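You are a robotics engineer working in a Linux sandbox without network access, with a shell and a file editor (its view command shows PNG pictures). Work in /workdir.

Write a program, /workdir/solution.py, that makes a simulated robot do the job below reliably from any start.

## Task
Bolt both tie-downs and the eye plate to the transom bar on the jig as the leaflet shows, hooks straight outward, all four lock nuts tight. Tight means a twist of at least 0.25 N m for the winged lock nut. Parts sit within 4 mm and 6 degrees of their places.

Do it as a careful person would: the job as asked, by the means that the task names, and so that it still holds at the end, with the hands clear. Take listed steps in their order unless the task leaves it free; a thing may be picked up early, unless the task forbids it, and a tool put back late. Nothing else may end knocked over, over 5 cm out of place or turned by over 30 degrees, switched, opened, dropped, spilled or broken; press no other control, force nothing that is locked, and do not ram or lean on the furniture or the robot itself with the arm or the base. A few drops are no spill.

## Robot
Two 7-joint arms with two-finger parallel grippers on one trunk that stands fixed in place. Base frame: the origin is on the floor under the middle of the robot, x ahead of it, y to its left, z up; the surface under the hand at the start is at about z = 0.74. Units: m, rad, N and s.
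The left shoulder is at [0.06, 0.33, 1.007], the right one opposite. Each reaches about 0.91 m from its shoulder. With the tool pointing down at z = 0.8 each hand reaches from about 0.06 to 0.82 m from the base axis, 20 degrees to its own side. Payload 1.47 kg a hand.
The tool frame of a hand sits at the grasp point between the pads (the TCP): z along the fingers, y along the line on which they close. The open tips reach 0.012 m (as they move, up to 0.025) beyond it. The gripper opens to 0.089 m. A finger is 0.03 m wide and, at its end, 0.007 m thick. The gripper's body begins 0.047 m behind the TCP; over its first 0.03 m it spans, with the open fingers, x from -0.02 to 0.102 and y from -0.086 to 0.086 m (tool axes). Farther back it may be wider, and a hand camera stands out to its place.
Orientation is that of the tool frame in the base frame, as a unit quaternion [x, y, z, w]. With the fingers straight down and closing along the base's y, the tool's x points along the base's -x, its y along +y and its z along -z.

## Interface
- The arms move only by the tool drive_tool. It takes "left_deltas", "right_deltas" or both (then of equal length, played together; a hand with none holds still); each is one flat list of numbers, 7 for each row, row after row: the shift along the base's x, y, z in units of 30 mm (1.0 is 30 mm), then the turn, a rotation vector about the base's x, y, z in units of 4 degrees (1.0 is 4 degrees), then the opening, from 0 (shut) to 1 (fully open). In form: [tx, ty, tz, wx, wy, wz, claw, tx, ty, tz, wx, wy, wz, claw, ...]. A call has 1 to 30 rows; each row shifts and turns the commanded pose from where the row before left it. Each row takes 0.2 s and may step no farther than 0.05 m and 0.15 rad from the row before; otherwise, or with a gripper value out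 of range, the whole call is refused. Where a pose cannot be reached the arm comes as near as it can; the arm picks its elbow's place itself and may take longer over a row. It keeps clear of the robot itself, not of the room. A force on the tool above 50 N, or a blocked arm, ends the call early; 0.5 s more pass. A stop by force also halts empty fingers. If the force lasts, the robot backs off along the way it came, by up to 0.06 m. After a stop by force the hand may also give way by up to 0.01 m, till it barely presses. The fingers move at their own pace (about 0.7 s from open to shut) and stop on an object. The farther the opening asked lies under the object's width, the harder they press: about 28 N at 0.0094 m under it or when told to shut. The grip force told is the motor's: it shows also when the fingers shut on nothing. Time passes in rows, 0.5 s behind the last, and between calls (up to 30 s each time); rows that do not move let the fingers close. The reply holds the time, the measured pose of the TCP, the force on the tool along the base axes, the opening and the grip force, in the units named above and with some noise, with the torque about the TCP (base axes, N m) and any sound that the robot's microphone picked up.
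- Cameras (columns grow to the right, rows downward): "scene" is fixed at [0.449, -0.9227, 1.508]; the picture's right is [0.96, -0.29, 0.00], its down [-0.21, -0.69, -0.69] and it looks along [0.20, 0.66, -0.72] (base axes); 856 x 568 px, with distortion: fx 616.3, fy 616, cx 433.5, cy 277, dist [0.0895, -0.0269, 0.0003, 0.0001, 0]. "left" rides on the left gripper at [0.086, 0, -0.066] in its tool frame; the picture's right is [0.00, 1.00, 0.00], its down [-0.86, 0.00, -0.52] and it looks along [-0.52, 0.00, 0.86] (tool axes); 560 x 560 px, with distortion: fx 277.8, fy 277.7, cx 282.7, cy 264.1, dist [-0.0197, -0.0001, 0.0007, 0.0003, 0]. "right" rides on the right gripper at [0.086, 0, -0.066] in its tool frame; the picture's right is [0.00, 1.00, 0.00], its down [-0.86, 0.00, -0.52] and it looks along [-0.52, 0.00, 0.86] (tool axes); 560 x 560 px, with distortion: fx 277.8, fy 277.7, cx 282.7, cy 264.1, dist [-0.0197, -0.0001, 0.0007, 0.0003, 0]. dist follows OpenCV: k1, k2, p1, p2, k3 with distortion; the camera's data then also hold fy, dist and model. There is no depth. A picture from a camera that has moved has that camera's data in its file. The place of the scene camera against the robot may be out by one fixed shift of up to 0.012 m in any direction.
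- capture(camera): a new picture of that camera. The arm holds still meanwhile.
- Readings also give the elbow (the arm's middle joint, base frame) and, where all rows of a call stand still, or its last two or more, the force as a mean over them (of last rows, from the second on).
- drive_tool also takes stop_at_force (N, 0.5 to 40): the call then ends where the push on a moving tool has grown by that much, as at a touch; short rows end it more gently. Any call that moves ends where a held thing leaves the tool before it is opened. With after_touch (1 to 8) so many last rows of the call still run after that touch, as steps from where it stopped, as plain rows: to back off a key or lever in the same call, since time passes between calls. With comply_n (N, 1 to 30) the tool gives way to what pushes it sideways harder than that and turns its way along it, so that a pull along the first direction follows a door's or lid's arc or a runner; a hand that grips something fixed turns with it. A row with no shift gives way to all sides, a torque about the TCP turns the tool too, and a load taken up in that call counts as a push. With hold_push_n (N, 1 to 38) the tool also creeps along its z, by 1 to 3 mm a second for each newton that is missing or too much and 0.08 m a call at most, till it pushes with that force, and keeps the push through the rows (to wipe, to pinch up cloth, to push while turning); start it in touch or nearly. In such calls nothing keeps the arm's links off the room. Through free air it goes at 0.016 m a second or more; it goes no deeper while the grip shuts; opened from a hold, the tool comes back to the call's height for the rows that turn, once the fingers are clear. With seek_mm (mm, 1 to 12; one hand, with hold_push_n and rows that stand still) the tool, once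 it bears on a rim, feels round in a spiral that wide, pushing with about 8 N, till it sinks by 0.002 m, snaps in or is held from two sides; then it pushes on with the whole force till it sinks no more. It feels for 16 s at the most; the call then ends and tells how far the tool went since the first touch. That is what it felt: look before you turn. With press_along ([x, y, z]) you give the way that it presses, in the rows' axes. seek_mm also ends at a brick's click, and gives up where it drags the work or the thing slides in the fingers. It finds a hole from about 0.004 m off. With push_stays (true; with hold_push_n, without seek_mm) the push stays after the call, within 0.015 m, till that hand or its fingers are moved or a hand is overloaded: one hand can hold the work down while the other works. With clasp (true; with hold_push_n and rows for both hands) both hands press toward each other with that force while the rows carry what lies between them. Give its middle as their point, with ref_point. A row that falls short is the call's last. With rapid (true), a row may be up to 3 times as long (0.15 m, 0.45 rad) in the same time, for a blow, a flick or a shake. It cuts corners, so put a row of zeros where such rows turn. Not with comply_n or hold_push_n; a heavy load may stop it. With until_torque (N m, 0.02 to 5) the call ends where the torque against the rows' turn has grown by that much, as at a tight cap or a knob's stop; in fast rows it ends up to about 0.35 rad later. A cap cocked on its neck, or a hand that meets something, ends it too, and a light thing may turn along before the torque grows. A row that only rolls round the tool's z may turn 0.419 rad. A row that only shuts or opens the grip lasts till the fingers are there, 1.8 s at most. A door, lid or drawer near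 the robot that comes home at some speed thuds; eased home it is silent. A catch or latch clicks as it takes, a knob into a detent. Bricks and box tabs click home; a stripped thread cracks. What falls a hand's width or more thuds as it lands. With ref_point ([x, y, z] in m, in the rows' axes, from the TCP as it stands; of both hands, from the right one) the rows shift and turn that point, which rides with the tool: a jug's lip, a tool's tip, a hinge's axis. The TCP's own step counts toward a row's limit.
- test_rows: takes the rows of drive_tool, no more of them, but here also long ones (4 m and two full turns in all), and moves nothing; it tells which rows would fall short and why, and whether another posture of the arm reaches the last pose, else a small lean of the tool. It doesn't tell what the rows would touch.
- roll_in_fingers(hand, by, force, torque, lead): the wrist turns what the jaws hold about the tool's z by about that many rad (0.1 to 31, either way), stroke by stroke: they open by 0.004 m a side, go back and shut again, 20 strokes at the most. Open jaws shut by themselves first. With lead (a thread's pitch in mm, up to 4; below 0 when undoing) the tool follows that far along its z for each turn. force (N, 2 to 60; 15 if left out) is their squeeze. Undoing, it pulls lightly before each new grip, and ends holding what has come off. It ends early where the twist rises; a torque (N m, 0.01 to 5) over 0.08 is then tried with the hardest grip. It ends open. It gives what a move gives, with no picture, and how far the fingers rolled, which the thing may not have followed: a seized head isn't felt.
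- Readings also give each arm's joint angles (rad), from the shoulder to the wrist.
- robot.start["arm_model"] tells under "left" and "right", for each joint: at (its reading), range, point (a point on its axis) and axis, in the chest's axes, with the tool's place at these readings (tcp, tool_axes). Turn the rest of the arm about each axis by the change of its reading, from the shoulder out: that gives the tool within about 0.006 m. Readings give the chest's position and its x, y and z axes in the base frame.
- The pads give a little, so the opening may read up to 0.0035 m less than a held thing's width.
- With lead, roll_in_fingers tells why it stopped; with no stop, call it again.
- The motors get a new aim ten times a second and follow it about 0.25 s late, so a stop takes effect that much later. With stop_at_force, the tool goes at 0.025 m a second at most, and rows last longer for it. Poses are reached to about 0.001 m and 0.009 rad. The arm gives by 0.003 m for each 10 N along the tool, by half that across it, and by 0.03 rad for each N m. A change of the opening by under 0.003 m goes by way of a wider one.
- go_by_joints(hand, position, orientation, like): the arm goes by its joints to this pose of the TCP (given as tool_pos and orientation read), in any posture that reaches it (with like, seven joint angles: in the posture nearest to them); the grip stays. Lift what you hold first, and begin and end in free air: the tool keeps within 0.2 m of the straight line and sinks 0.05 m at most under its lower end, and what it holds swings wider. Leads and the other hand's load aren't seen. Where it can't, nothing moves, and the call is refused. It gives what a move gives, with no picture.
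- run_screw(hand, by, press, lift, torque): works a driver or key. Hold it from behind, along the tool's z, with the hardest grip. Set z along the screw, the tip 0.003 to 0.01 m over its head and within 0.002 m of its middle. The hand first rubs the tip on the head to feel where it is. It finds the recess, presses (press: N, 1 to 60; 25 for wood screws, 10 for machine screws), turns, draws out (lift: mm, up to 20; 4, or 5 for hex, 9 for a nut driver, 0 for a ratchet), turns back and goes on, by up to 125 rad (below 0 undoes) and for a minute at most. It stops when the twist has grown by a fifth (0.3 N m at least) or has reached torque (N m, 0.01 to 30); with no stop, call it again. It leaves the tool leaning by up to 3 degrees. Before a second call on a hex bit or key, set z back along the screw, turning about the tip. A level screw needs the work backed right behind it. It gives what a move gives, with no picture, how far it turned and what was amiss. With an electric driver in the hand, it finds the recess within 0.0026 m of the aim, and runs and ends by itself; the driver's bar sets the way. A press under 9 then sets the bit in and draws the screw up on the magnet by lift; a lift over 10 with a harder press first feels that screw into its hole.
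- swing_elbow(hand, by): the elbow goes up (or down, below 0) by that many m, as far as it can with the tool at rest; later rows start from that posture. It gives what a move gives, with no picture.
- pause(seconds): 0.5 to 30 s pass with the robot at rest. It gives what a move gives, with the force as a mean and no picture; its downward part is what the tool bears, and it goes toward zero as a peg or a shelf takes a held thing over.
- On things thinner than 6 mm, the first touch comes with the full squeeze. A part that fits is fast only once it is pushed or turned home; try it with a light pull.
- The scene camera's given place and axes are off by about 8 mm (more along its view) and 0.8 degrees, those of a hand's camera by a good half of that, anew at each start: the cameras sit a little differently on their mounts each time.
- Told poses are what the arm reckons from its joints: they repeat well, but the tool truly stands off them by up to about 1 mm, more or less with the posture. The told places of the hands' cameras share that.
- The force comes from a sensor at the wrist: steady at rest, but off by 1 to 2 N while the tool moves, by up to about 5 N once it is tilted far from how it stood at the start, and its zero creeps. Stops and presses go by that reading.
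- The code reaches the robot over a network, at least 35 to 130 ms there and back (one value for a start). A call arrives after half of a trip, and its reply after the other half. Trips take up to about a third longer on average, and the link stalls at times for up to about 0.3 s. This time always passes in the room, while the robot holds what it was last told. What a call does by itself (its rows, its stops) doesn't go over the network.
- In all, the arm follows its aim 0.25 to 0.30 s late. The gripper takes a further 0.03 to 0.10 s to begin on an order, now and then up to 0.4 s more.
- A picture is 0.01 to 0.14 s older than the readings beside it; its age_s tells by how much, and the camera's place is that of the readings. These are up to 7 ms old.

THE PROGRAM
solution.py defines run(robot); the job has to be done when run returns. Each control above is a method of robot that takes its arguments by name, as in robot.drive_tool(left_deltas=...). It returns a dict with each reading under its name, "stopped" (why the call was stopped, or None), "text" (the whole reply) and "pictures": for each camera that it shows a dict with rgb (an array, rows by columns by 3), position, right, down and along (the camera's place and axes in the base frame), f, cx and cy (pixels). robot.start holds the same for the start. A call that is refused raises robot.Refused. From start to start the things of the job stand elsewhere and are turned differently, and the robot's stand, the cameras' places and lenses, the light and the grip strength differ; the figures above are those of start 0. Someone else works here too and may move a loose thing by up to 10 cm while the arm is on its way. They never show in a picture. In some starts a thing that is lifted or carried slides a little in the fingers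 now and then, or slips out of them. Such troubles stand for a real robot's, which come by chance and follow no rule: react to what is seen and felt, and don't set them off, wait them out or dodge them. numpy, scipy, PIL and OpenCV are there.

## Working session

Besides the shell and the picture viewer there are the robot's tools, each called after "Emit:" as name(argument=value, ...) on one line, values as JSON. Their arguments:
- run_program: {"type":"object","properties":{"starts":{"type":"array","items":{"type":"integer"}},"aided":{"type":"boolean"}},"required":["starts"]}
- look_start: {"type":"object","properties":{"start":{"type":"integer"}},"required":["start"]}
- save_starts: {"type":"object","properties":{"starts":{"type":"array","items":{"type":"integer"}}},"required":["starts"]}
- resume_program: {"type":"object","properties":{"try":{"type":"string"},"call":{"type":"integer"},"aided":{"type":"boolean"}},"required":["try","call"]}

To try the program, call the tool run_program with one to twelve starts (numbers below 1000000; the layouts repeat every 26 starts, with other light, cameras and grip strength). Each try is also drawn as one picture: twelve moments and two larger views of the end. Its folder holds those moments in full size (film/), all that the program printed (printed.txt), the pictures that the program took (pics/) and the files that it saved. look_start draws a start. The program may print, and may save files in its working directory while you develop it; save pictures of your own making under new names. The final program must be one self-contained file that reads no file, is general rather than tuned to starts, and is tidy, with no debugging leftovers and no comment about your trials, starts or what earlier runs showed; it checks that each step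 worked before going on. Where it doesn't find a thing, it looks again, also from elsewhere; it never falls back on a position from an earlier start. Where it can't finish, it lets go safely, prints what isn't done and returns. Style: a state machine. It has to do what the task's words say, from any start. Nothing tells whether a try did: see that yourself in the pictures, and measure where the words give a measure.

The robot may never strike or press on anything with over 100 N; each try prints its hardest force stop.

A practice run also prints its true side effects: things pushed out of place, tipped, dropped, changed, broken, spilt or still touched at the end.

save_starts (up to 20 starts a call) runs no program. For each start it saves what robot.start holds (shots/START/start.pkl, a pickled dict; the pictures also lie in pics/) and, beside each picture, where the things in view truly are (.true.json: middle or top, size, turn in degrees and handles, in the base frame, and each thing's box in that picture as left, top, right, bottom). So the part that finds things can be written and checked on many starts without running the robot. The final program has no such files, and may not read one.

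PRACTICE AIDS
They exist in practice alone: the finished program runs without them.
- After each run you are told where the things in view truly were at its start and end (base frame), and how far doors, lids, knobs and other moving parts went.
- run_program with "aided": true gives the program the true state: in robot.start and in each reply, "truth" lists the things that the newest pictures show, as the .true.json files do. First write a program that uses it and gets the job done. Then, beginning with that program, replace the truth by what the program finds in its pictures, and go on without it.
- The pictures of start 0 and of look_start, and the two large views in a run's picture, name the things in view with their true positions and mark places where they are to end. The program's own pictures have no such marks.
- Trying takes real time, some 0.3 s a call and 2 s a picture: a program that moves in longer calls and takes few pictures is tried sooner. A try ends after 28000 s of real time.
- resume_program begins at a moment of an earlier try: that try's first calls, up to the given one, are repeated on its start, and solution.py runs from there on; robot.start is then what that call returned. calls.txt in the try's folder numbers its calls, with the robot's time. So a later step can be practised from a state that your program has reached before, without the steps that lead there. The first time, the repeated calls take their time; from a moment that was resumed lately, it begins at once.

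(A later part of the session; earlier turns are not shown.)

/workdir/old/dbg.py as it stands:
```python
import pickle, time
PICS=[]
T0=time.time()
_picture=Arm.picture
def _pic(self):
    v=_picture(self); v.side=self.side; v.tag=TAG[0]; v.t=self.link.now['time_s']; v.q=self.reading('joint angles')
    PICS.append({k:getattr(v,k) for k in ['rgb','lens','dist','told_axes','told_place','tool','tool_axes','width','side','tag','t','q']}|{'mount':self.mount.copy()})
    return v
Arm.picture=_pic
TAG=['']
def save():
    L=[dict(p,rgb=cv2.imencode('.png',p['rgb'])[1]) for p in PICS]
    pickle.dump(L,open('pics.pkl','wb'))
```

```bash
cd /workdir && ls && wc -l src/*.py && cat build.py
```

```text
benches.pkl
build.py
cal0.pkl
cands.pkl
dev.py
geo.py
kin0.py
lib0.py
mont.py
mounts.pkl
old
p.out
pics
runs
shots
solution.py
src
start0
t.py
t2.py
view
x1.py
x10.py
x2.py
x3.py
x4.py
x5.py
x6.py
x7.py
x8.py
x9.py
   96 src/a_head.py
  164 src/b_arm.py
  158 src/c_view.py
  172 src/d_find.py
   65 src/dbg.py
  174 src/e_parts.py
   88 src/f_room.py
  133 src/g_bench.py
  143 src/h_plan.py
  119 src/i_moves.py
  378 src/j_job.py
 1690 total
"""build.py [exp.py] [run call]  -> dev solution.py ;  build.py final"""
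import sys,glob,pickle,base64,re
a=sys.argv[1:]
src=''.join(open(f).read().rstrip()+'\n\n\n' for f in sorted(glob.glob('/workdir/src/[a-z]_*.py')))
if a==['final']:
    src='\n'.join(l for l in src.split('\n') if not l.endswith('#D')).rstrip()+'\n'
else:
    exp=open(a.pop(0)).read() if a and a[0].endswith('.py') else 'def main(job): job.run()\n'
    res=None
    if a:
        d=glob.glob(f'/workdir/runs/{a[0]}*')[0]; S=[s for s in pickle.load(open(d+'/states.pkl','rb')) if s[0]==int(a[1])]
        s=S[int(a[2]) if len(a)>2 else -1]; print('resume',d,s[:2]); res=(s[0],base64.b64encode(s[2]).decode())
    src+=open('/workdir/src/dbg.py').read()+f'\nRESUME={res!r}\n'+exp+'\ndef run(robot): dev_run(robot,main)\n'
compile(src,'solution.py','exec'); open('/workdir/solution.py','w').write(src)
```

```bash
cd /workdir && cat src/a_head.py src/b_arm.py src/c_view.py
```

```text
"""Bolts two tie-downs and an eye plate to a transom bar, as the leaflet shows."""
from dataclasses import dataclass
from enum import Enum, auto
from functools import cache, cached_property
from itertools import combinations, product

import cv2
import numpy as np
from scipy.fft import fft2, ifft2, next_fast_len
from scipy.optimize import least_squares
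from scipy.spatial.distance import cdist
from scipy.spatial.transform import Rotation

MM = 0.001
DEG = np.pi / 180
UP = np.array([0.0, 0.0, 1.0])
TABLE = 0.74


class Trouble(Exception):
    """A step did not work out; the state machine decides what follows."""


def wrap(angle, period=2 * np.pi):
    return (angle + period / 2) % period - period / 2


def unit(angle):
    return np.array([np.cos(angle), np.sin(angle), 0.0])


def bearing(vector):
    return np.arctan2(vector[..., 1], vector[..., 0])


def turn(rotvec):
    return cv2.Rodrigues(np.asarray(rotvec, float))[0]


def rotvec(matrix):
    return Rotation.from_matrix(matrix).as_rotvec()


def yawed(angle):
    return turn(UP * angle)


def at_height(point, z):
    return np.array([point[0], point[1], z])


def apart(a, b):
    """Distance of two points, seen from above."""
    return np.hypot(a[0] - b[0], a[1] - b[1])


def block(x, y, z):
    """A box between the given bounds in mm; a single number stands for both sides of zero."""
    return np.array([(-bound, bound) if np.ndim(bound) == 0 else bound for bound in (x, y, z)]).T * MM


def fill(low, high, spacing):
    """Points on the faces of a box."""
    ticks = [np.linspace(a, b, 2 + int((b - a) / spacing)) for a, b in zip(low, high)]
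    points = np.array(np.meshgrid(*ticks)).reshape(3, -1).T
    return points[((points == low) | (points == high)).any(1)]


class Pose:
    """A place with axes; a single number for the axes is a turn about the upright."""

    def __init__(self, place, axes=0.0):
        self.place = np.array(place, float)
        self.axes = yawed(axes) if np.ndim(axes) == 0 else axes

    @property
    def yaw(self):
        return bearing(self.axes[:, 0])

    @property
    def inverse(self):
        return Pose(-self.place @ self.axes, self.axes.T)

    def carry(self, points):
        return self.place + np.asarray(points) @ self.axes.T

    def __matmul__(self, other):
        return Pose(self.carry(other.place), self.axes @ other.axes)

    def __add__(self, offset):
        return Pose(self.place + offset, self.axes)

    def __sub__(self, offset):
        return Pose(self.place - offset, self.axes)


# ---------------------------------------------------------------- the arms

FINGERS_DOWN = np.diag([1.0, -1.0, -1.0])
FULL_OPENING = 0.0888
CAMERA_PLACE = np.array([0.086, 0.0, -0.066])
CAMERA_AXIS = np.array([-0.518, 0.0, 0.855])
CAMERA_DOWN = 31 * DEG


def attitude(heading, tilt=0.0, roll=0.0):
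    """Tool axes with the camera's side toward heading; the fingers lean that way by tilt, and left by roll."""
    return yawed(heading) @ turn([roll, 0, 0]) @ turn([0, -tilt, 0]) @ FINGERS_DOWN


def lean_and_heading(axes):
    """Splits tool axes into a lean (a level rotation vector) and a heading."""
    normal = np.array([axes[1, 2], -axes[0, 2], 0.0])
    lean = normal / np.sinc(np.arccos(np.clip(-axes[2, 2], -1, 1)) / np.pi)
    return lean, bearing((turn(-lean) @ axes)[:, 0])


def tip_reach(opening):
    """How far the finger tips stand beyond the TCP: the fingers swing on links."""
    return np.sqrt(0.055 ** 2 - (opening / 2 - 0.009) ** 2) - 0.030


@cache
def hand_hull(opening):
    """Points on the fingers, their links, the gripper's body and the camera, in the tool's frame."""
    gap, tip = opening / 2, tip_reach(opening)
    outline = [(gap, tip - 0.038), (gap, tip), (gap + 0.007, tip), (gap + 0.034, tip - 0.061), (0.045, -0.091)]
    profile = np.vstack([np.linspace(a, b, 1 + int(apart(a, b) / 0.006)) for a, b in zip(outline, outline[1:])])
    fingers = [(x, side * y, z) for x in np.linspace(-0.015, 0.015, 5) for side in (-1, 1) for y, z in profile]
    bodies = [block((-20, 102), 28, (-85, -47)), block((-42, 42), 52, (-150, -77))]
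    return np.vstack([fingers] + [fill(*bounds, 14 * MM) for bounds in bodies])


class Link:
    """The robot and its newest readings."""

    def __init__(self, robot):
        self.robot = robot
        self.now = robot.start

    def call(self, control, **arguments):
        try:
            reply = getattr(self.robot, control)(**arguments)
        except self.robot.Refused as refusal:
            raise Trouble(f"{control} was refused: {refusal}") from refusal
        if "time_s" in reply:
            self.now = reply
        return reply


class Arm:
    """One arm: its reach, its commanded pose, its moves and its camera."""

    def __init__(self, link, side):
        self.link, self.side = link, side
        self.sign = 1 if side == "left" else -1
        self.shoulder = np.array(link.now["arm_model"][side]["point"][0]) + link.now["chest position"]
        self.camera = self.pose.inverse @ told_pose(link.now["pictures"][side])
        self.home = Pose(self.shoulder + [0.36, 0.14 * self.sign, 0.01], attitude(0.3 * self.sign, 0.2))
        self.mount = np.zeros(6)
        self.opening = FULL_OPENING
        self.aim = self.pose

    def reading(self, name):
        return np.array(self.link.now[f"{self.side}_{name}"], float)

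    @property
    def pose(self):
        return Pose(self.reading("tool_pos"), Rotation.from_quat(self.reading("orientation")).as_matrix())

    @property
    def width(self):
        return float(self.reading("grip_width"))

    @property
    def holds(self):
        """Whether something keeps the fingers from closing as far as they were told."""
        return self.width > self.opening + 2 * MM

    @property
    def twist(self):
        """The torque against a clockwise turn about the tool's axis."""
        return -self.reading("wrist_torque") @ self.pose.axes[:, 2]

    def hull(self, pose):
        return pose.carry(hand_hull(round(max(self.opening, self.width), 3)))

    def outward(self, point):
        return bearing(point - self.shoulder)

    def spin(self, pose):
        """How far the wrist's last joint stands from its middle at this pose."""
        return wrap(lean_and_heading(pose.axes)[1] - self.outward(pose.place))

    def spare(self, pose):
        """How much farther the arm could stretch at this pose."""
        offset = pose.place - 0.247 * pose.axes[:, 2] - self.shoulder
        along = offset @ pose.axes[:, 2]
        return 0.644 - np.hypot(along, np.sqrt(np.abs((offset ** 2).sum(-1) - along ** 2)) - 0.076)

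    def within_reach(self, pose, spare=0.0):
        """The pose, drawn toward the shoulder as far as the arm's length asks."""
        for _ in range(3):
            pose = pose + unit(self.outward(pose.place)) * min(0.0, self.spare(pose) - spare)
        return pose

    def go_by_joints(self, pose):
        """Goes to the pose in the posture with the elbow above the line to the hand."""
        like = [-self.sign * self.outward(pose.place), 0.3, 0.0, 1.8, 0.0, 0.8, self.sign * self.spin(pose)]
        self.link.call("go_by_joints", hand=self.side, position=pose.place.tolist(),
                       orientation=Rotation.from_matrix(pose.axes).as_quat().tolist(), like=[float(v) for v in like])
        self.aim = self.pose

    def line(self, start, end, step, swing=0.13):
        """Poses along a straight line; the wrist turns the way that keeps it off its end stop."""
        first, last = (np.append(lean_and_heading(pose.axes)[0], self.outward(pose.place) + self.spin(pose))
                       for pose in (start, end))
        change = last - first
        angle = np.linalg.norm(change[:3]) + abs(change[3])
        count = int(max(1, np.ceil(np.linalg.norm(end.place - start.place) / step), np.ceil(angle / swing)))
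        poses = []
        for share in np.arange(1, count + 1) / count:
            blend = first + share * change
            pose = Pose(start.place + share * (end.place - start.place), turn(blend[:3]) @ attitude(blend[3]))
            poses.append(self.within_reach(pose))
        return poses

    def follow(self, poses, **options):
        """Drives through the poses, one row each. Returns why the arm stopped early, or None."""
        for first in range(0, len(poses), 30):
            rows = []
            for pose in poses[first:first + 30]:
                rows += [*(pose.place - self.aim.place) / 0.03, *rotvec(pose.axes @ self.aim.axes.T) / (4 * DEG),
                         min(1.0, self.opening / FULL_OPENING)]
                self.aim = pose
            options[f"{self.side}_deltas"] = [float(v) for v in rows]
            stopped = self.link.call("drive_tool", **options)["stopped"]
            if stopped:
                self.aim = self.pose
                if "left the tool" in stopped:
                    raise Trouble("the part has slipped out of the fingers")
                return stopped
        return None

    def move(self, *stations, step=0.04, rest=0, **options):
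        """Goes through the stations in straight lines, then stands still for some rows."""
        poses = [self.aim]
        for station in stations:
            poses += self.line(poses[-1], station, step)
        return self.follow(poses[1:] + poses[-1:] * rest, **options)

    def grip(self, opening):
        self.opening = max(0.0, opening)
        self.follow([self.aim])

    def picture(self):
        reply = self.link.call("capture", camera=self.side)
        return View(reply["pictures"][self.side], self.mount, self.camera, self.width)


# ---------------------------------------------------------------- pictures


def told_pose(picture):
    axes = np.array([picture["right"], picture["down"], picture["along"]]).T
    return Pose(picture["position"], Rotation.from_matrix(axes).as_matrix())


class View:
    """A picture of a hand's camera with its geometry."""

    def __init__(self, picture, mount, camera, width):
        self.rgb = picture["rgb"]
        self.lens = np.array([[picture["f"], 0, picture["cx"]],
                              [0, picture.get("fy", picture["f"]), picture["cy"]], [0, 0, 1.0]])
        self.dist = np.array(picture.get("dist", np.zeros(5)), float)
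        self.told = told_pose(picture)
        self.tool, self.width = self.told @ camera.inverse, width
        self.remount(mount)

    def remount(self, mount):
        """Corrects the told pose by the camera's shift and turn on its mount."""
        self.place = self.told.carry(mount[:3])
        self.axes = self.told.axes @ turn(mount[3:])

    def project(self, points):
        local = (np.asarray(points) - self.place) @ self.axes
        depth = np.maximum(local[..., 2], 1e-3)
        x, y = local[..., 0] / depth, local[..., 1] / depth
        r2 = np.minimum(x * x + y * y, 4.0)
        k1, k2, p1, p2, k3 = self.dist
        gain = 1 + r2 * (k1 + r2 * (k2 + r2 * k3))
        u = x * gain + 2 * p1 * x * y + p2 * (r2 + 2 * x * x)
        v = y * gain + p1 * (r2 + 2 * y * y) + 2 * p2 * x * y
        return np.stack([u * self.lens[0, 0] + self.lens[0, 2], v * self.lens[1, 1] + self.lens[1, 2]], -1)

    def on_level(self, pixels, z):
        """Where the rays of these pixels meet the level z."""
        flat = cv2.undistortPoints(np.asarray(pixels, float).reshape(-1, 1, 2), self.lens, self.dist)[:, 0]
        rays = np.c_[flat, np.ones(len(flat))] @ self.axes.T
        return self.place + rays * ((z - self.place[2]) / rays[:, 2])[:, None]

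    @cached_property
    def colours(self):
        return cv2.GaussianBlur(self.rgb.astype(np.float32) / 255, None, 0.6)

    @cached_property
    def tones(self):
        return np.log(self.colours + 0.12)

    @staticmethod
    def sample(image, pixels):
        return cv2.remap(image, np.asarray(pixels, np.float32), None, cv2.INTER_LINEAR)

    def sees(self, points):
        """Which points the gripper does not hide: those clear of it, and those between its pads."""
        x, y, z = self.tool.inverse.carry(points).T
        held = (np.abs(y) < self.width / 2 - 0.5 * MM) & (np.abs(x) < 0.025) & (np.abs(z) < 0.03)
        return held | (self.sample(self.clear, self.project(points)[:, None])[:, 0] > 0)

    def tone(self, points):
        """How light it is at these points; not a number where most of them are hidden."""
        seen = self.sees(points)
        if seen.mean() < 0.6:
            return np.nan
        return np.median(self.sample(self.tones, self.project(points[seen])[:, None]).mean(2))

    @cached_property
    def clear(self):
        """1 where the picture shows the room, 0 where it shows the gripper."""
        mask = np.zeros(self.rgb.shape[:2], np.uint8)
        mask[3:-3, 3:-3] = 1
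        gap, tip = self.width / 2, tip_reach(self.width)
        pieces = [[(gap - 0.001, tip + 0.001), (gap + 0.008, tip + 0.001), (gap - 0.001, tip - 0.06),
                   (gap + 0.008, tip - 0.06)],
                  [(gap, tip - 0.016), (gap + 0.014, tip - 0.016), (gap, tip - 0.06), (gap + 0.03, tip - 0.045)],
                  [(gap, tip - 0.05), (gap + 0.032, tip - 0.043), (0.0, -0.09), (0.07, -0.08)]]
        solids = [[(x, side * y, z) for x in (-0.018, 0.018) for y, z in piece]
                  for piece in pieces for side in (-1, 1)]
        solids.append([(x, y, z) for x in (-0.03, 0.037) for y in (-0.05, 0.05) for z in (-0.085, -0.045)])
        for solid in solids:
            corners = self.project(self.tool.carry(solid))
            cv2.fillConvexPoly(mask, cv2.convexHull(np.clip(corners, -5000, 5000).astype(np.int32)), 0)
        return cv2.erode(mask, np.ones((5, 5), np.uint8))

    def from_above(self, image, corner, shape, pitch, z):
        """The image laid on the level z (rows along x, columns along y), and where it is valid."""
        x, y = np.meshgrid(np.arange(shape[0]) * pitch, np.arange(shape[1]) * pitch, indexing="ij")
        pixels = self.project(np.stack([x + corner[0], y + corner[1], np.full(shape, z)], -1)).astype(np.float32)
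        return (cv2.remap(image, pixels, None, cv2.INTER_LINEAR),
                cv2.remap(self.clear, pixels, None, cv2.INTER_NEAREST))


def bench_matches(views, middle, search):
    """Pairs of pixels that show the same spot of the bench's grain, for each pair of views."""
    pitch, half, size = MM, 14, 360
    corner = np.asarray(middle[:2]) - size * pitch / 2
    grains, valids = [], []
    for view in views:
        light = np.log(view.rgb.astype(np.float32).mean(2) + 10)
        flat, valid = view.from_above(light, corner, (size, size), pitch, TABLE)
        grain = cv2.GaussianBlur(flat, None, 1.2) - cv2.GaussianBlur(flat, None, 4)
        plain = (np.abs(grain) < 0.07).astype(np.uint8) & valid
        grains.append(np.clip(grain, -0.03, 0.03))
        valids.append(cv2.erode(plain, np.ones((2 * half + 3, 2 * half + 3), np.uint8)))
    matches = []
    spots = range(half + search, size - half - search, 16)
    for first, second in combinations(range(len(views)), 2):
        pairs = []
        for i, j in product(spots, spots):
            if not (valids[first][i, j] and valids[second][i, j]):
                continue
            wide = half + search
            score = cv2.matchTemplate(grains[second][i - wide:i + wide + 1, j - wide:j + wide + 1],
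                                      grains[first][i - half:i + half + 1, j - half:j + half + 1],
                                      cv2.TM_CCOEFF_NORMED)
            a, b = np.unravel_index(score.argmax(), score.shape)
            if score[a, b] > 0.6 and 0 < min(a, b) and max(a, b) < 2 * search:
                pairs.append([(i, j), (i + a - search + crest(*score[a - 1:a + 2, b]),
                                       j + b - search + crest(*score[a, b - 1:b + 2]))])
        if len(pairs) >= 5:
            spots_seen = np.dstack([corner + np.array(pairs) * pitch, np.full((len(pairs), 2), TABLE)])
            matches.append((views[first], views[first].project(spots_seen[:, 0]),
                            views[second], views[second].project(spots_seen[:, 1])))
    return matches


def crest(before, at, after):
    """Where the parabola through three samples peaks, in steps from the middle one."""
    return np.clip(0.5 * (before - after) / np.minimum(before - 2 * at + after, -1e-9), -1, 1)


def solve_mount(views, middle):
    """How the camera sits on its mount: so that all views agree on the bench's grain.

    Returns the mount and how many matches it explains.
    """
    scale = np.array([5 * MM] * 3 + [0.5 * DEG] * 3)
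    mount, matches = np.zeros(6), []

    def misses(trial, matches):
        for view in views:
            view.remount(trial)
        return [(a.on_level(in_a, TABLE) - b.on_level(in_b, TABLE))[:, :2] / MM for a, in_a, b, in_b in matches]

    def residuals(trial, matches):
        weighted = [miss.ravel() * 0.25 / (match[0].place[2] - TABLE)
                    for miss, match in zip(misses(trial, matches), matches)]
        return np.concatenate(weighted + [0.3 * trial / scale])

    for search, softness in ((26, 3.0), (8, 1.0), (4, 0.6)):
        misses(mount, matches)
        matches = bench_matches(views, middle, search)
        mount = least_squares(residuals, mount, args=(matches,), loss="cauchy", f_scale=softness, x_scale=scale).x
        agreeing = sum(int((np.hypot(*miss.T) < 1.5).sum()) for miss in misses(mount, matches))
    return mount, agreeing
```

```bash
cd /workdir && cat src/d_find.py src/e_parts.py
```

```text
# ---------------------------------------------------------------- finding things by their edges


def ring(x, z, radius, count=20):
    """A level circle round (x, 0, z), in mm, as rows of a point and the edge's direction there."""
    angles = (np.arange(count) + 0.5) * 2 * np.pi / count
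    return np.array([[*((radius * unit(a) + [x, 0, z]) * MM), *unit(a + np.pi / 2)] for a in angles])


def stroke(start, end, count):
    """A straight edge between two points given in mm."""
    start, end = np.array(start, float), np.array(end, float)
    way = (end - start) / np.linalg.norm(end - start)
    return np.array([[*((start + share * (end - start)) * MM), *way] for share in (np.arange(count) + 0.5) / count])


def frame(length, width, z, corner=2.0):
    """The edges of a level rectangle, without its corners."""
    a, b = length / 2, width / 2
    return np.vstack([stroke((corner - a, s * b, z), (a - corner, s * b, z), 24) for s in (-1, 1)]
                     + [stroke((s * a, corner - b, z), (s * a, b - corner, z), 8) for s in (-1, 1)])


def carried(pose, edges):
    return np.hstack([pose.carry(edges[:, :3]), edges[:, 3:] @ pose.axes.T])


def row_of_four(pitch):
    return (np.arange(4) - 1.5) * pitch


class Shape:
    """A thing's edges in its own frame, and the turn after which they repeat.

    A sweep has to score it at least this high; the contrasts tell it from things with like edges.
    """

    def __init__(self, edges, period, least, contrasts=()):
        self.edges, self.period, self.least, self.contrasts = np.vstack(edges), period, least, contrasts
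        self.span = np.hypot(*self.edges[:, :2].T).max()
        self.top = self.edges[self.edges[:, 2] == self.edges[:, 2].max()]

    def looks_right(self, views, pose):
        for lighter, darker, least in self.contrasts:
            steps = np.array([view.tone(pose.carry(lighter[:, :3])) - view.tone(pose.carry(darker[:, :3]))
                              for view in views])
            if np.isnan(steps).all() or np.nanmedian(steps) < least:
                return False
        return True


def edge_field(tones, faint=0.035):
    """Edges as complex numbers: the strength up to 1, at twice the edge's angle from the first axis."""
    slope = (cv2.Sobel(tones, cv2.CV_32F, 1, 0) - 1j * cv2.Sobel(tones, cv2.CV_32F, 0, 1)) / 8
    return (slope ** 2).sum(2) / ((np.abs(slope) ** 2).sum(2) + faint ** 2)


def sweep(views, shape, middle, reach, foot=TABLE, pitch=2 * MM, count=8):
    """The poses within reach of middle where the views show most of the shape's edges."""
    half = np.ceil((np.asarray(reach) * [1, 1] + shape.span) / pitch).astype(int)
    size = tuple(next_fast_len(2 * h + 1) for h in half)
    corner = np.asarray(middle[:2]) - half * pitch
    levels = np.unique(shape.edges[:, 2])
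    spectra = []
    for level in levels:
        flats = [view.from_above(view.tones, corner, size, pitch, foot + level) for view in views]
        seen = np.maximum(sum(valid.astype(np.float32) for _, valid in flats), 1)
        spectra.append(fft2((sum(edge_field(flat) * valid for flat, valid in flats) / seen).astype(np.complex64)))
    best, best_yaw = np.full(size, -1.0), np.zeros(size)
    for yaw in np.linspace(0, shape.period, 1 + int(shape.period * shape.span / (1.6 * pitch)), endpoint=False):
        total = 0
        for level, spectrum in zip(levels, spectra):
            edges = shape.edges[shape.edges[:, 2] == level]
            cells = np.round(edges[:, :3] @ yawed(yaw).T / pitch).astype(int)
            stencil = np.zeros(size, np.complex64)
            np.add.at(stencil, (cells[:, 0], cells[:, 1]), np.exp(2j * (bearing(edges[:, 3:]) + yaw)))
            total = total + spectrum * fft2(stencil).conj()
        score = ifft2(total).real / len(shape.edges)
        best_yaw[score > best] = yaw
        best = np.maximum(best, score)
    x, y = np.meshgrid(*(c + np.arange(n) * pitch for c, n in zip(corner, size)), indexing="ij")
    best[(np.abs(np.dstack([x, y]) - middle[:2]) > reach).any(2)] = -1
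    peaks = np.argwhere((best == cv2.dilate(best, np.ones((9, 9)))) & (best > 0))
    peaks = sorted(map(tuple, peaks), key=lambda cell: -best[cell])[:count]
    return [(Pose((x[cell], y[cell], foot), best_yaw[cell]), best[cell]) for cell in peaks]


def find_edges(view, points, ways, reach):
    """Looks across each edge for the strongest step near it: pixels, their normals, visible, found."""
    pixels = view.project(points)
    along = view.project(points + ways * MM) - pixels
    normals = along[:, ::-1] * [1, -1] / (np.linalg.norm(along, axis=1, keepdims=True) + 1e-9)
    steps = np.arange(-reach - 1, reach + 1.01, 0.5)
    profile = view.sample(view.colours, pixels[:, None] + steps[:, None] * normals[:, None])
    slope = np.linalg.norm(profile[:, 2:] - profile[:, :-2], axis=2)
    inner = slope[:, 1:-1]
    peaks = np.where((inner >= slope[:, :-2]) & (inner >= slope[:, 2:]), inner, 0)
    best = (peaks / (1 + (steps[2:-2] / reach) ** 2)).argmax(1)
    rows = np.arange(len(best))
    offset = steps[2:-2][best] + 0.5 * crest(slope[rows, best], inner[rows, best], slope[rows, best + 2])
    visible = view.sees(points)
    distinct = peaks[rows, best] > 0.05 * np.minimum(profile.mean((1, 2)) + 0.12, 0.5)
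    return pixels + normals * offset[:, None], normals, visible, visible & distinct


def fit(views, edges, pose, freedom, reaches=(4, 2, 1.5), about=None):
    """Moves the pose until the edges lie on those of the views.

    freedom tells how far the pose may be off, along and about its own axes or those of the pose about.
    Returns the pose, and the share of the visible edge points that the views confirm.
    """
    freedom = np.asarray(freedom, float)
    free = freedom > 0
    about = about or pose
    inside = about.inverse @ pose
    change = np.zeros(free.sum() + 3 * len(views))

    def posed(change):
        step = np.zeros(6)
        step[free] = change[:free.sum()] * freedom[free]
        return about @ Pose(step[:3], turn(step[3:])) @ inside

    def placed(change):
        points = posed(change).carry(edges[:, :3])
        return [points + slack * 0.5 * MM * (len(views) > 1) for slack in change[free.sum():].reshape(-1, 3)]

    def misses(change, found):
        return np.concatenate([((view.project(points[ok]) - pixels[ok]) * normals[ok]).sum(1)
                               for view, points, (pixels, normals, _, ok) in zip(views, placed(change), found)])

    for reach in reaches:
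        ways = edges[:, 3:] @ posed(change).axes.T
        found = [find_edges(view, points, ways, reach) for view, points in zip(views, placed(change))]
        softness = 0.25 * reach
        change = least_squares(lambda trial: np.r_[misses(trial, found), 0.3 * trial], change,
                               loss="cauchy", f_scale=softness, max_nfev=12).x
    visible = sum(int(seen.sum()) for _, _, seen, _ in found)
    return posed(change), (np.abs(misses(change, found)) < 0.7).sum() / max(visible, 0.5 * len(edges))


def sight(view, edges, pose, freedom, about=None):
    """Like fit, but first tries the whole of the freedom on a grid."""
    about = about or pose
    inside = about.inverse @ pose
    shown = edges[view.sees(pose.carry(edges[:, :3]))]
    if len(shown) < 6:
        return pose, 0.0
    points, ways = inside.carry(shown[:, :3]), shown[:, 3:] @ inside.axes.T
    pitch = 1.5 * np.median(np.linalg.norm(about.carry(points) - view.place, axis=1)) / view.lens[0, 0]
    steps = [pitch] * 3 + [pitch / np.percentile(np.linalg.norm(np.cross(points, axis), axis=1), 80) for axis in np.eye(3)]
    ticks = [np.linspace(-span, span, 1 + 2 * round(span / step)) if span > step else [0.0]
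             for span, step in zip(freedom, steps)]
    shifts = np.array(list(product(*ticks[:3])))
    field = edge_field(cv2.GaussianBlur(view.tones, None, 0.6), 0.025)
    best = (-np.inf, pose)
    for angles in product(*ticks[3:]):
        turned = about @ Pose((0, 0, 0), turn(angles))
        along = view.project(turned.carry(points + ways * MM)) - view.project(turned.carry(points))
        pixels = view.project(turned.carry(points) + (shifts @ about.axes.T)[:, None])
        phase = 2 * np.arctan2(along[:, 0], along[:, 1])
        scores = (view.sample(field.real, pixels) * np.cos(phase) + view.sample(field.imag, pixels) * np.sin(phase)).mean(1)
        if scores.max() > best[0]:
            best = (scores.max(), about @ Pose(shifts[scores.argmax()], turn(angles)) @ inside)
    return fit([view], edges, best[1], freedom, (2.5, 1.5), Pose(best[1].carry(pose.inverse.carry(about.place)), about.axes))


def on_level(shift, angle=0.0):
    """The freedom of a thing that stands on something level."""
    return shift, shift, 0, 0, 0, angle


ON_LEVEL = on_level(5 * MM, 5 * DEG)
# ---------------------------------------------------------------- the parts (sizes in mm)


def hexagon(x, z, across_flats):
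    corners = [unit(angle) * across_flats / np.sqrt(3) + [x, 0, z] for angle in np.arange(30, 391, 60) * DEG]
    return np.vstack([stroke(a + 0.15 * (b - a), b + 0.15 * (a - b), 4) for a, b in zip(corners, corners[1:])])


@dataclass(eq=False)
class Grasp:
    """The tool's pose in a part's frame, and the width between the pads there."""
    tool: Pose
    width: float
    room: float
    effort: float
    mounts: bool = True
    drags: bool = False
    flush: object = None
    sink: float = 0.0

    @property
    def lifted(self):
        """What the grasp becomes in the air, where a box in a rolled grasp turns flush with the pads."""
        return self.flush or self

    @cached_property
    def drop(self):
        """How high above a flat seat the part has to be let go, for the fingers to stay clear of that seat."""
        lowest = self.tool.carry([(x, 0, tip_reach(self.width)) for x in (-0.015, 0.015)])[:, 2].min()
        return max(0.0, 1.1 * MM - lowest)

    def held(self, reached):
        """The part's pose in the tool's frame, once the pads have centred it from where the tool reached."""
        closing, lifted = self.tool.axes[:, 1], self.lifted.tool
        shift, swing = reached.place - self.tool.place, rotvec(reached.axes @ self.tool.axes.T)
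        return Pose(lifted.place + shift - closing * (closing @ shift),
                    turn(closing * (closing @ swing)) @ lifted.axes).inverse


def pinch(tips, width, heading, tilt, roll=0.0, room=12, effort=0.0, **rest):
    """The grasp that has the middle of the finger tips at tips."""
    axes = attitude(heading * DEG, tilt * DEG, roll * DEG)
    place = np.array(tips) * MM - axes[:, 2] * tip_reach(width * MM)
    return Grasp(Pose(place, axes), width * MM, room * MM, effort, **rest)


def pinch_at(spot, width, heading, tilt, depth, aside=0.0, **rest):
    """The grasp that has the spot depth behind the tips, and aside from the pads' middle toward their low side."""
    axes = attitude(heading * DEG, tilt * DEG)
    return pinch(np.array(spot) + depth * axes[:, 2] + aside * axes[:, 0], width, heading, tilt, **rest)


def pinch_shallow(z, width, heading, tilt, **rest):
    """A grasp on a part's upright axis at the height z, with the finger tips reaching little beyond."""
    return pinch_at((0, 0, z), width, heading, tilt, 3.5, min(tilt / 2.2, 9.3), **rest)


def pinch_flat(width, heading, tilt, **rest):
    """A grasp for a thin part on the bench: the finger tips' low corner goes down until it touches."""
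    ahead = 15 * attitude(heading * DEG, tilt * DEG)[:, 0]
    behind = 15 if tilt == 0 else 0.3 / np.tan(tilt * DEG)
    return pinch(ahead - behind * unit(heading * DEG) + 1.2 * UP, width, heading, tilt, sink=3.5 * MM, **rest)


def pinch_across(x, width, top, low, heading, tilt, roll, **rest):
    """A grasp across a box that lies along x. Rolled, it holds between one side and the far upper edge."""
    flush = pinch_across(x, width, top, low + 6, heading, tilt, 0, **rest) if roll else None
    low += 15 * np.sin(tilt * DEG) + 10 * np.sin(abs(roll) * DEG)
    span = width * np.cos(roll * DEG) + (top - low) * np.sin(abs(roll) * DEG)
    way = np.sign(roll * np.cos(heading * DEG))
    tips = (x, way * (span * np.cos(roll * DEG) - width) / 2, low + span / 2 * np.sin(abs(roll) * DEG))
    return pinch(tips, span, heading, tilt, roll, flush=flush, **rest)


@dataclass(eq=False)
class Kind:
    """A sort of thing: how it looks, what room it takes, how it may be held and where it belongs on the jig."""
    name: str
    shape: Shape
    blocks: list
    grasps: list = ()
    seats: list = ()
    turns: int = 1
    entry: float = 0.0
    squeeze: float = 0.02
    weight: float = 0.0
    twist: float = 0.0


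def seats_at(xs, z, yaws=(0, 0, 0, 0)):
    return [Pose(np.array([x, 0, z]) * MM, yaw) for x, yaw in zip(xs, yaws)]


def washer(name, radius, z):
    headings = range(0, 360, 10)
    grasps = [pinch_shallow(1, 2 * radius, heading, tilt, room=9, effort=abs(tilt - 20) / 20)
              for heading in headings for tilt in (0, 10, 20, 30, 40)]
    grasps += [pinch_flat(2 * radius, heading, tilt, room=7, effort=tilt / 10)
               for heading in headings for tilt in (0, 15, 30)]
    return Kind(name, Shape([ring(0, 2, radius, 32), ring(0, 2, 5.85, 16)], 0.0, 0.6),
                [block(0.9 * radius, 0.9 * radius, (0, 2))], grasps, seats_at(HOLES, z), 36, (BOLT_TOP - z) * MM,
                squeeze=5.5 * MM)


def rack(name, length, width, top, rings, pitch, peg_top, least):
    edges = [frame(length, width, top)] + [ring(x, *rings) for x in row_of_four(pitch)]
    pegs = [block((x - 5, x + 5), 5, (0, peg_top)) for x in row_of_four(pitch)]
    return Kind(name, Shape(edges, np.pi, least), [block(length / 2, width / 2, (0, top))] + pegs)


HOLES = np.array([-120.0, -48.0, 48.0, 120.0])
BOSS_TOP, BOLT_FOOT, BOLT_TOP, BAR_FOOT, BAR_TOP = 18.8, 13.6, 76.8, 21.8, 59.8

JIG = Kind("jig", Shape([frame(338, 58, 7.5)] + [ring(x, BOSS_TOP, 13.3) for x in HOLES], np.pi, 0.6),
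           [block(169, 29, (0, 7.5))] + [block((x - 13, x + 13), 13, (0, BOSS_TOP)) for x in HOLES])
BOLT_RACK = rack("bolt rack", 171, 41, 10.5, (10.5, 9.6), 42, 10.5, 0.55)
WIDE_RACK = rack("rack of wide washers", 197, 38, 6, (21, 16), 50, 25, 0.68)
GOLD_RACK = rack("rack of gold washers", 167, 38, 6, (21, 12), 43, 25, 0.64)

BOLT = Kind("bolt", Shape([hexagon(0, 6, 14.3), ring(0, 63, 3.5, 16)], np.pi / 3, 0.5),
            [block(8, 8, (0, 6)), block(4.75, 4.75, (0, 63))],
            [pinch_at((0, 0, 48), 9.5, heading, tilt, 12, effort=abs(tilt - 20) / 20)
             for heading in range(0, 360, 10) for tilt in (0, 10, 20, 30, 40)],
            seats_at(HOLES, BOLT_FOOT), 6, (BOSS_TOP - BOLT_FOOT) * MM)
WIDE = washer("wide washer", 16, BAR_FOOT - 2)
GOLD = washer("gold washer", 12, BAR_TOP + 3)
BAR = Kind("bar", Shape([frame(520, 50, 38)] + [ring(x, 38, 5.4, 12) for x in HOLES], np.pi, 0.6),
           [block(260, 25, (0, 38))],
           [pinch_across(14 * np.tan(tilt * DEG) * np.cos(heading * DEG), 50, 38, 6, heading, tilt, roll, room=16,
                         effort=abs(roll) / 4 + tilt / 30)
            for heading in (0, 180) for tilt in (0, 10, 20, 28, 35) for roll in (0, -6, 6, -11, 11, -15, 15)]
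           + [pinch_at(((a + b) / 2, 0, 38), opening, heading, 45, 0, 15, room=0, mounts=False, drags=True)
              for a, b, opening in zip(HOLES, HOLES[1:], (65, 88.8, 65)) for heading in (90, 270)],
           seats_at([0], BAR_FOOT), 2, (BOLT_TOP - BAR_FOOT) * MM, weight=6.0)
EYE = Kind("eye plate", Shape([frame(132, 40, 3, 9)] + [ring(x, 3, 5.4, 12) for x in HOLES[1:3]], np.pi, 0.7),
           [block(66, 20, (0, 3)), block(3.5, 18, (0, 41))],
           [pinch_at((0, 0, 28), 7, heading, tilt, 14, room=16, effort=abs(tilt - 20) / 20)
            for heading in (90, 270) for tilt in (0, 10, 20, 30, 40, 50)]
           + [pinch_at((0, 0, 20), 36, heading, tilt, 8, effort=tilt / 20, mounts=False)
              for heading in (0, 180) for tilt in (0, 15, 30, 40, 50)],
           seats_at([0], BAR_TOP), 2, (BOLT_TOP - BAR_TOP) * MM, weight=1.6)
TIE_CHEEKS = np.vstack([stroke((65, y, 35), (120, y, 35), 8) for y in (-24, 24)])
TIE = Kind("tie-down",
           Shape([stroke((-18, -16, 3), (-18, 16, 3), 10), ring(0, 3, 5.4, 14)]
                 + [stroke((-12, y, 3), (36, y, 3), 14) for y in (-22, 22)], 2 * np.pi, 0.7,
                 [(ring(8, 3, 16), TIE_CHEEKS, 0.35), (ring(30, 0, 60), TIE_CHEEKS, 0.17)]),
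           [block((-18, 48), 22, (0, 3)), block((48, 139), 28, (0, 30)), block((57, 130), 28, (0, 41)),
            block((66, 117), 28, (0, 53)), block((110, 146), 22, (30, 62)), block((139, 198), 20, (0, 20))],
           [pinch_across(93 + 10 * np.tan(tilt * DEG) * np.cos(heading * DEG), 56, 50, 10 - abs(roll) / 6, heading, tilt,
                         roll, room=14, effort=abs(roll) / 6 + tilt / 30, mounts=heading == 180 and roll == 0)
            for heading in (0, 180) for tilt in (0, 10, 20, 30, 40) for roll in (0, -8, 8, -15, 15, -22, 22, -28, 28)],
           seats_at(HOLES[[0, 3]], BAR_TOP, (np.pi, 0)), 1, (BOLT_TOP - BAR_TOP) * MM, weight=2.4)
NUT = Kind("wing nut",
           Shape([ring(0, 12, 8.5, 16), ring(0, 12, 6.7, 12)]
                 + [stroke((s * 14, y, 22), (s * 21, y, 22), 4) for s in (-1, 1) for y in (-2.15, 2.15)], np.pi, 0.5,
                 [(ring(0, 12, 7.6), ring(0, 12, 2), 0.15)]),
           [block(8.5, 8.5, (0, 12)), block(21, 2.2, (0, 22))],
           [pinch_shallow(8, 17, heading + skew, tilt, room=14, effort=tilt / 15 + abs(skew) / 20, mounts=tilt <= 20)
            for heading in (0, 180) for skew in (0, -18, 18) for tilt in (0, 10, 20, 30, 45)]
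           + [pinch_at((0, 0, 18), 42, heading, tilt, 8, effort=2 + tilt / 15, mounts=False)
              for heading in (90, 270) for tilt in (0, 15, 30, 45)],
           seats_at(HOLES, BAR_TOP + 5), 36, (BOLT_TOP - BAR_TOP - 5) * MM, twist=80 * DEG)


def seat_marks(kind, seat):
    """The edges, in the jig's frame, of what a part has to meet: a socket's boss, or the tips of bolts."""
    if kind is BOLT:
        return ring(HOLES[seat], BOSS_TOP, 13.3, 32)
    xs = {BAR: HOLES, EYE: HOLES[1:3]}.get(kind, [kind.seats[seat].place[0] / MM])
    return np.vstack([ring(x, BOLT_TOP, 3.4, 16) for x in xs])


STOCK = ((BOLT_RACK, BOLT, 42, 6), (WIDE_RACK, WIDE, 50, 19), (GOLD_RACK, GOLD, 43, 19))
LEAFLET_ORDER = (BOLT, WIDE, BAR, EYE, TIE, GOLD, NUT)
```

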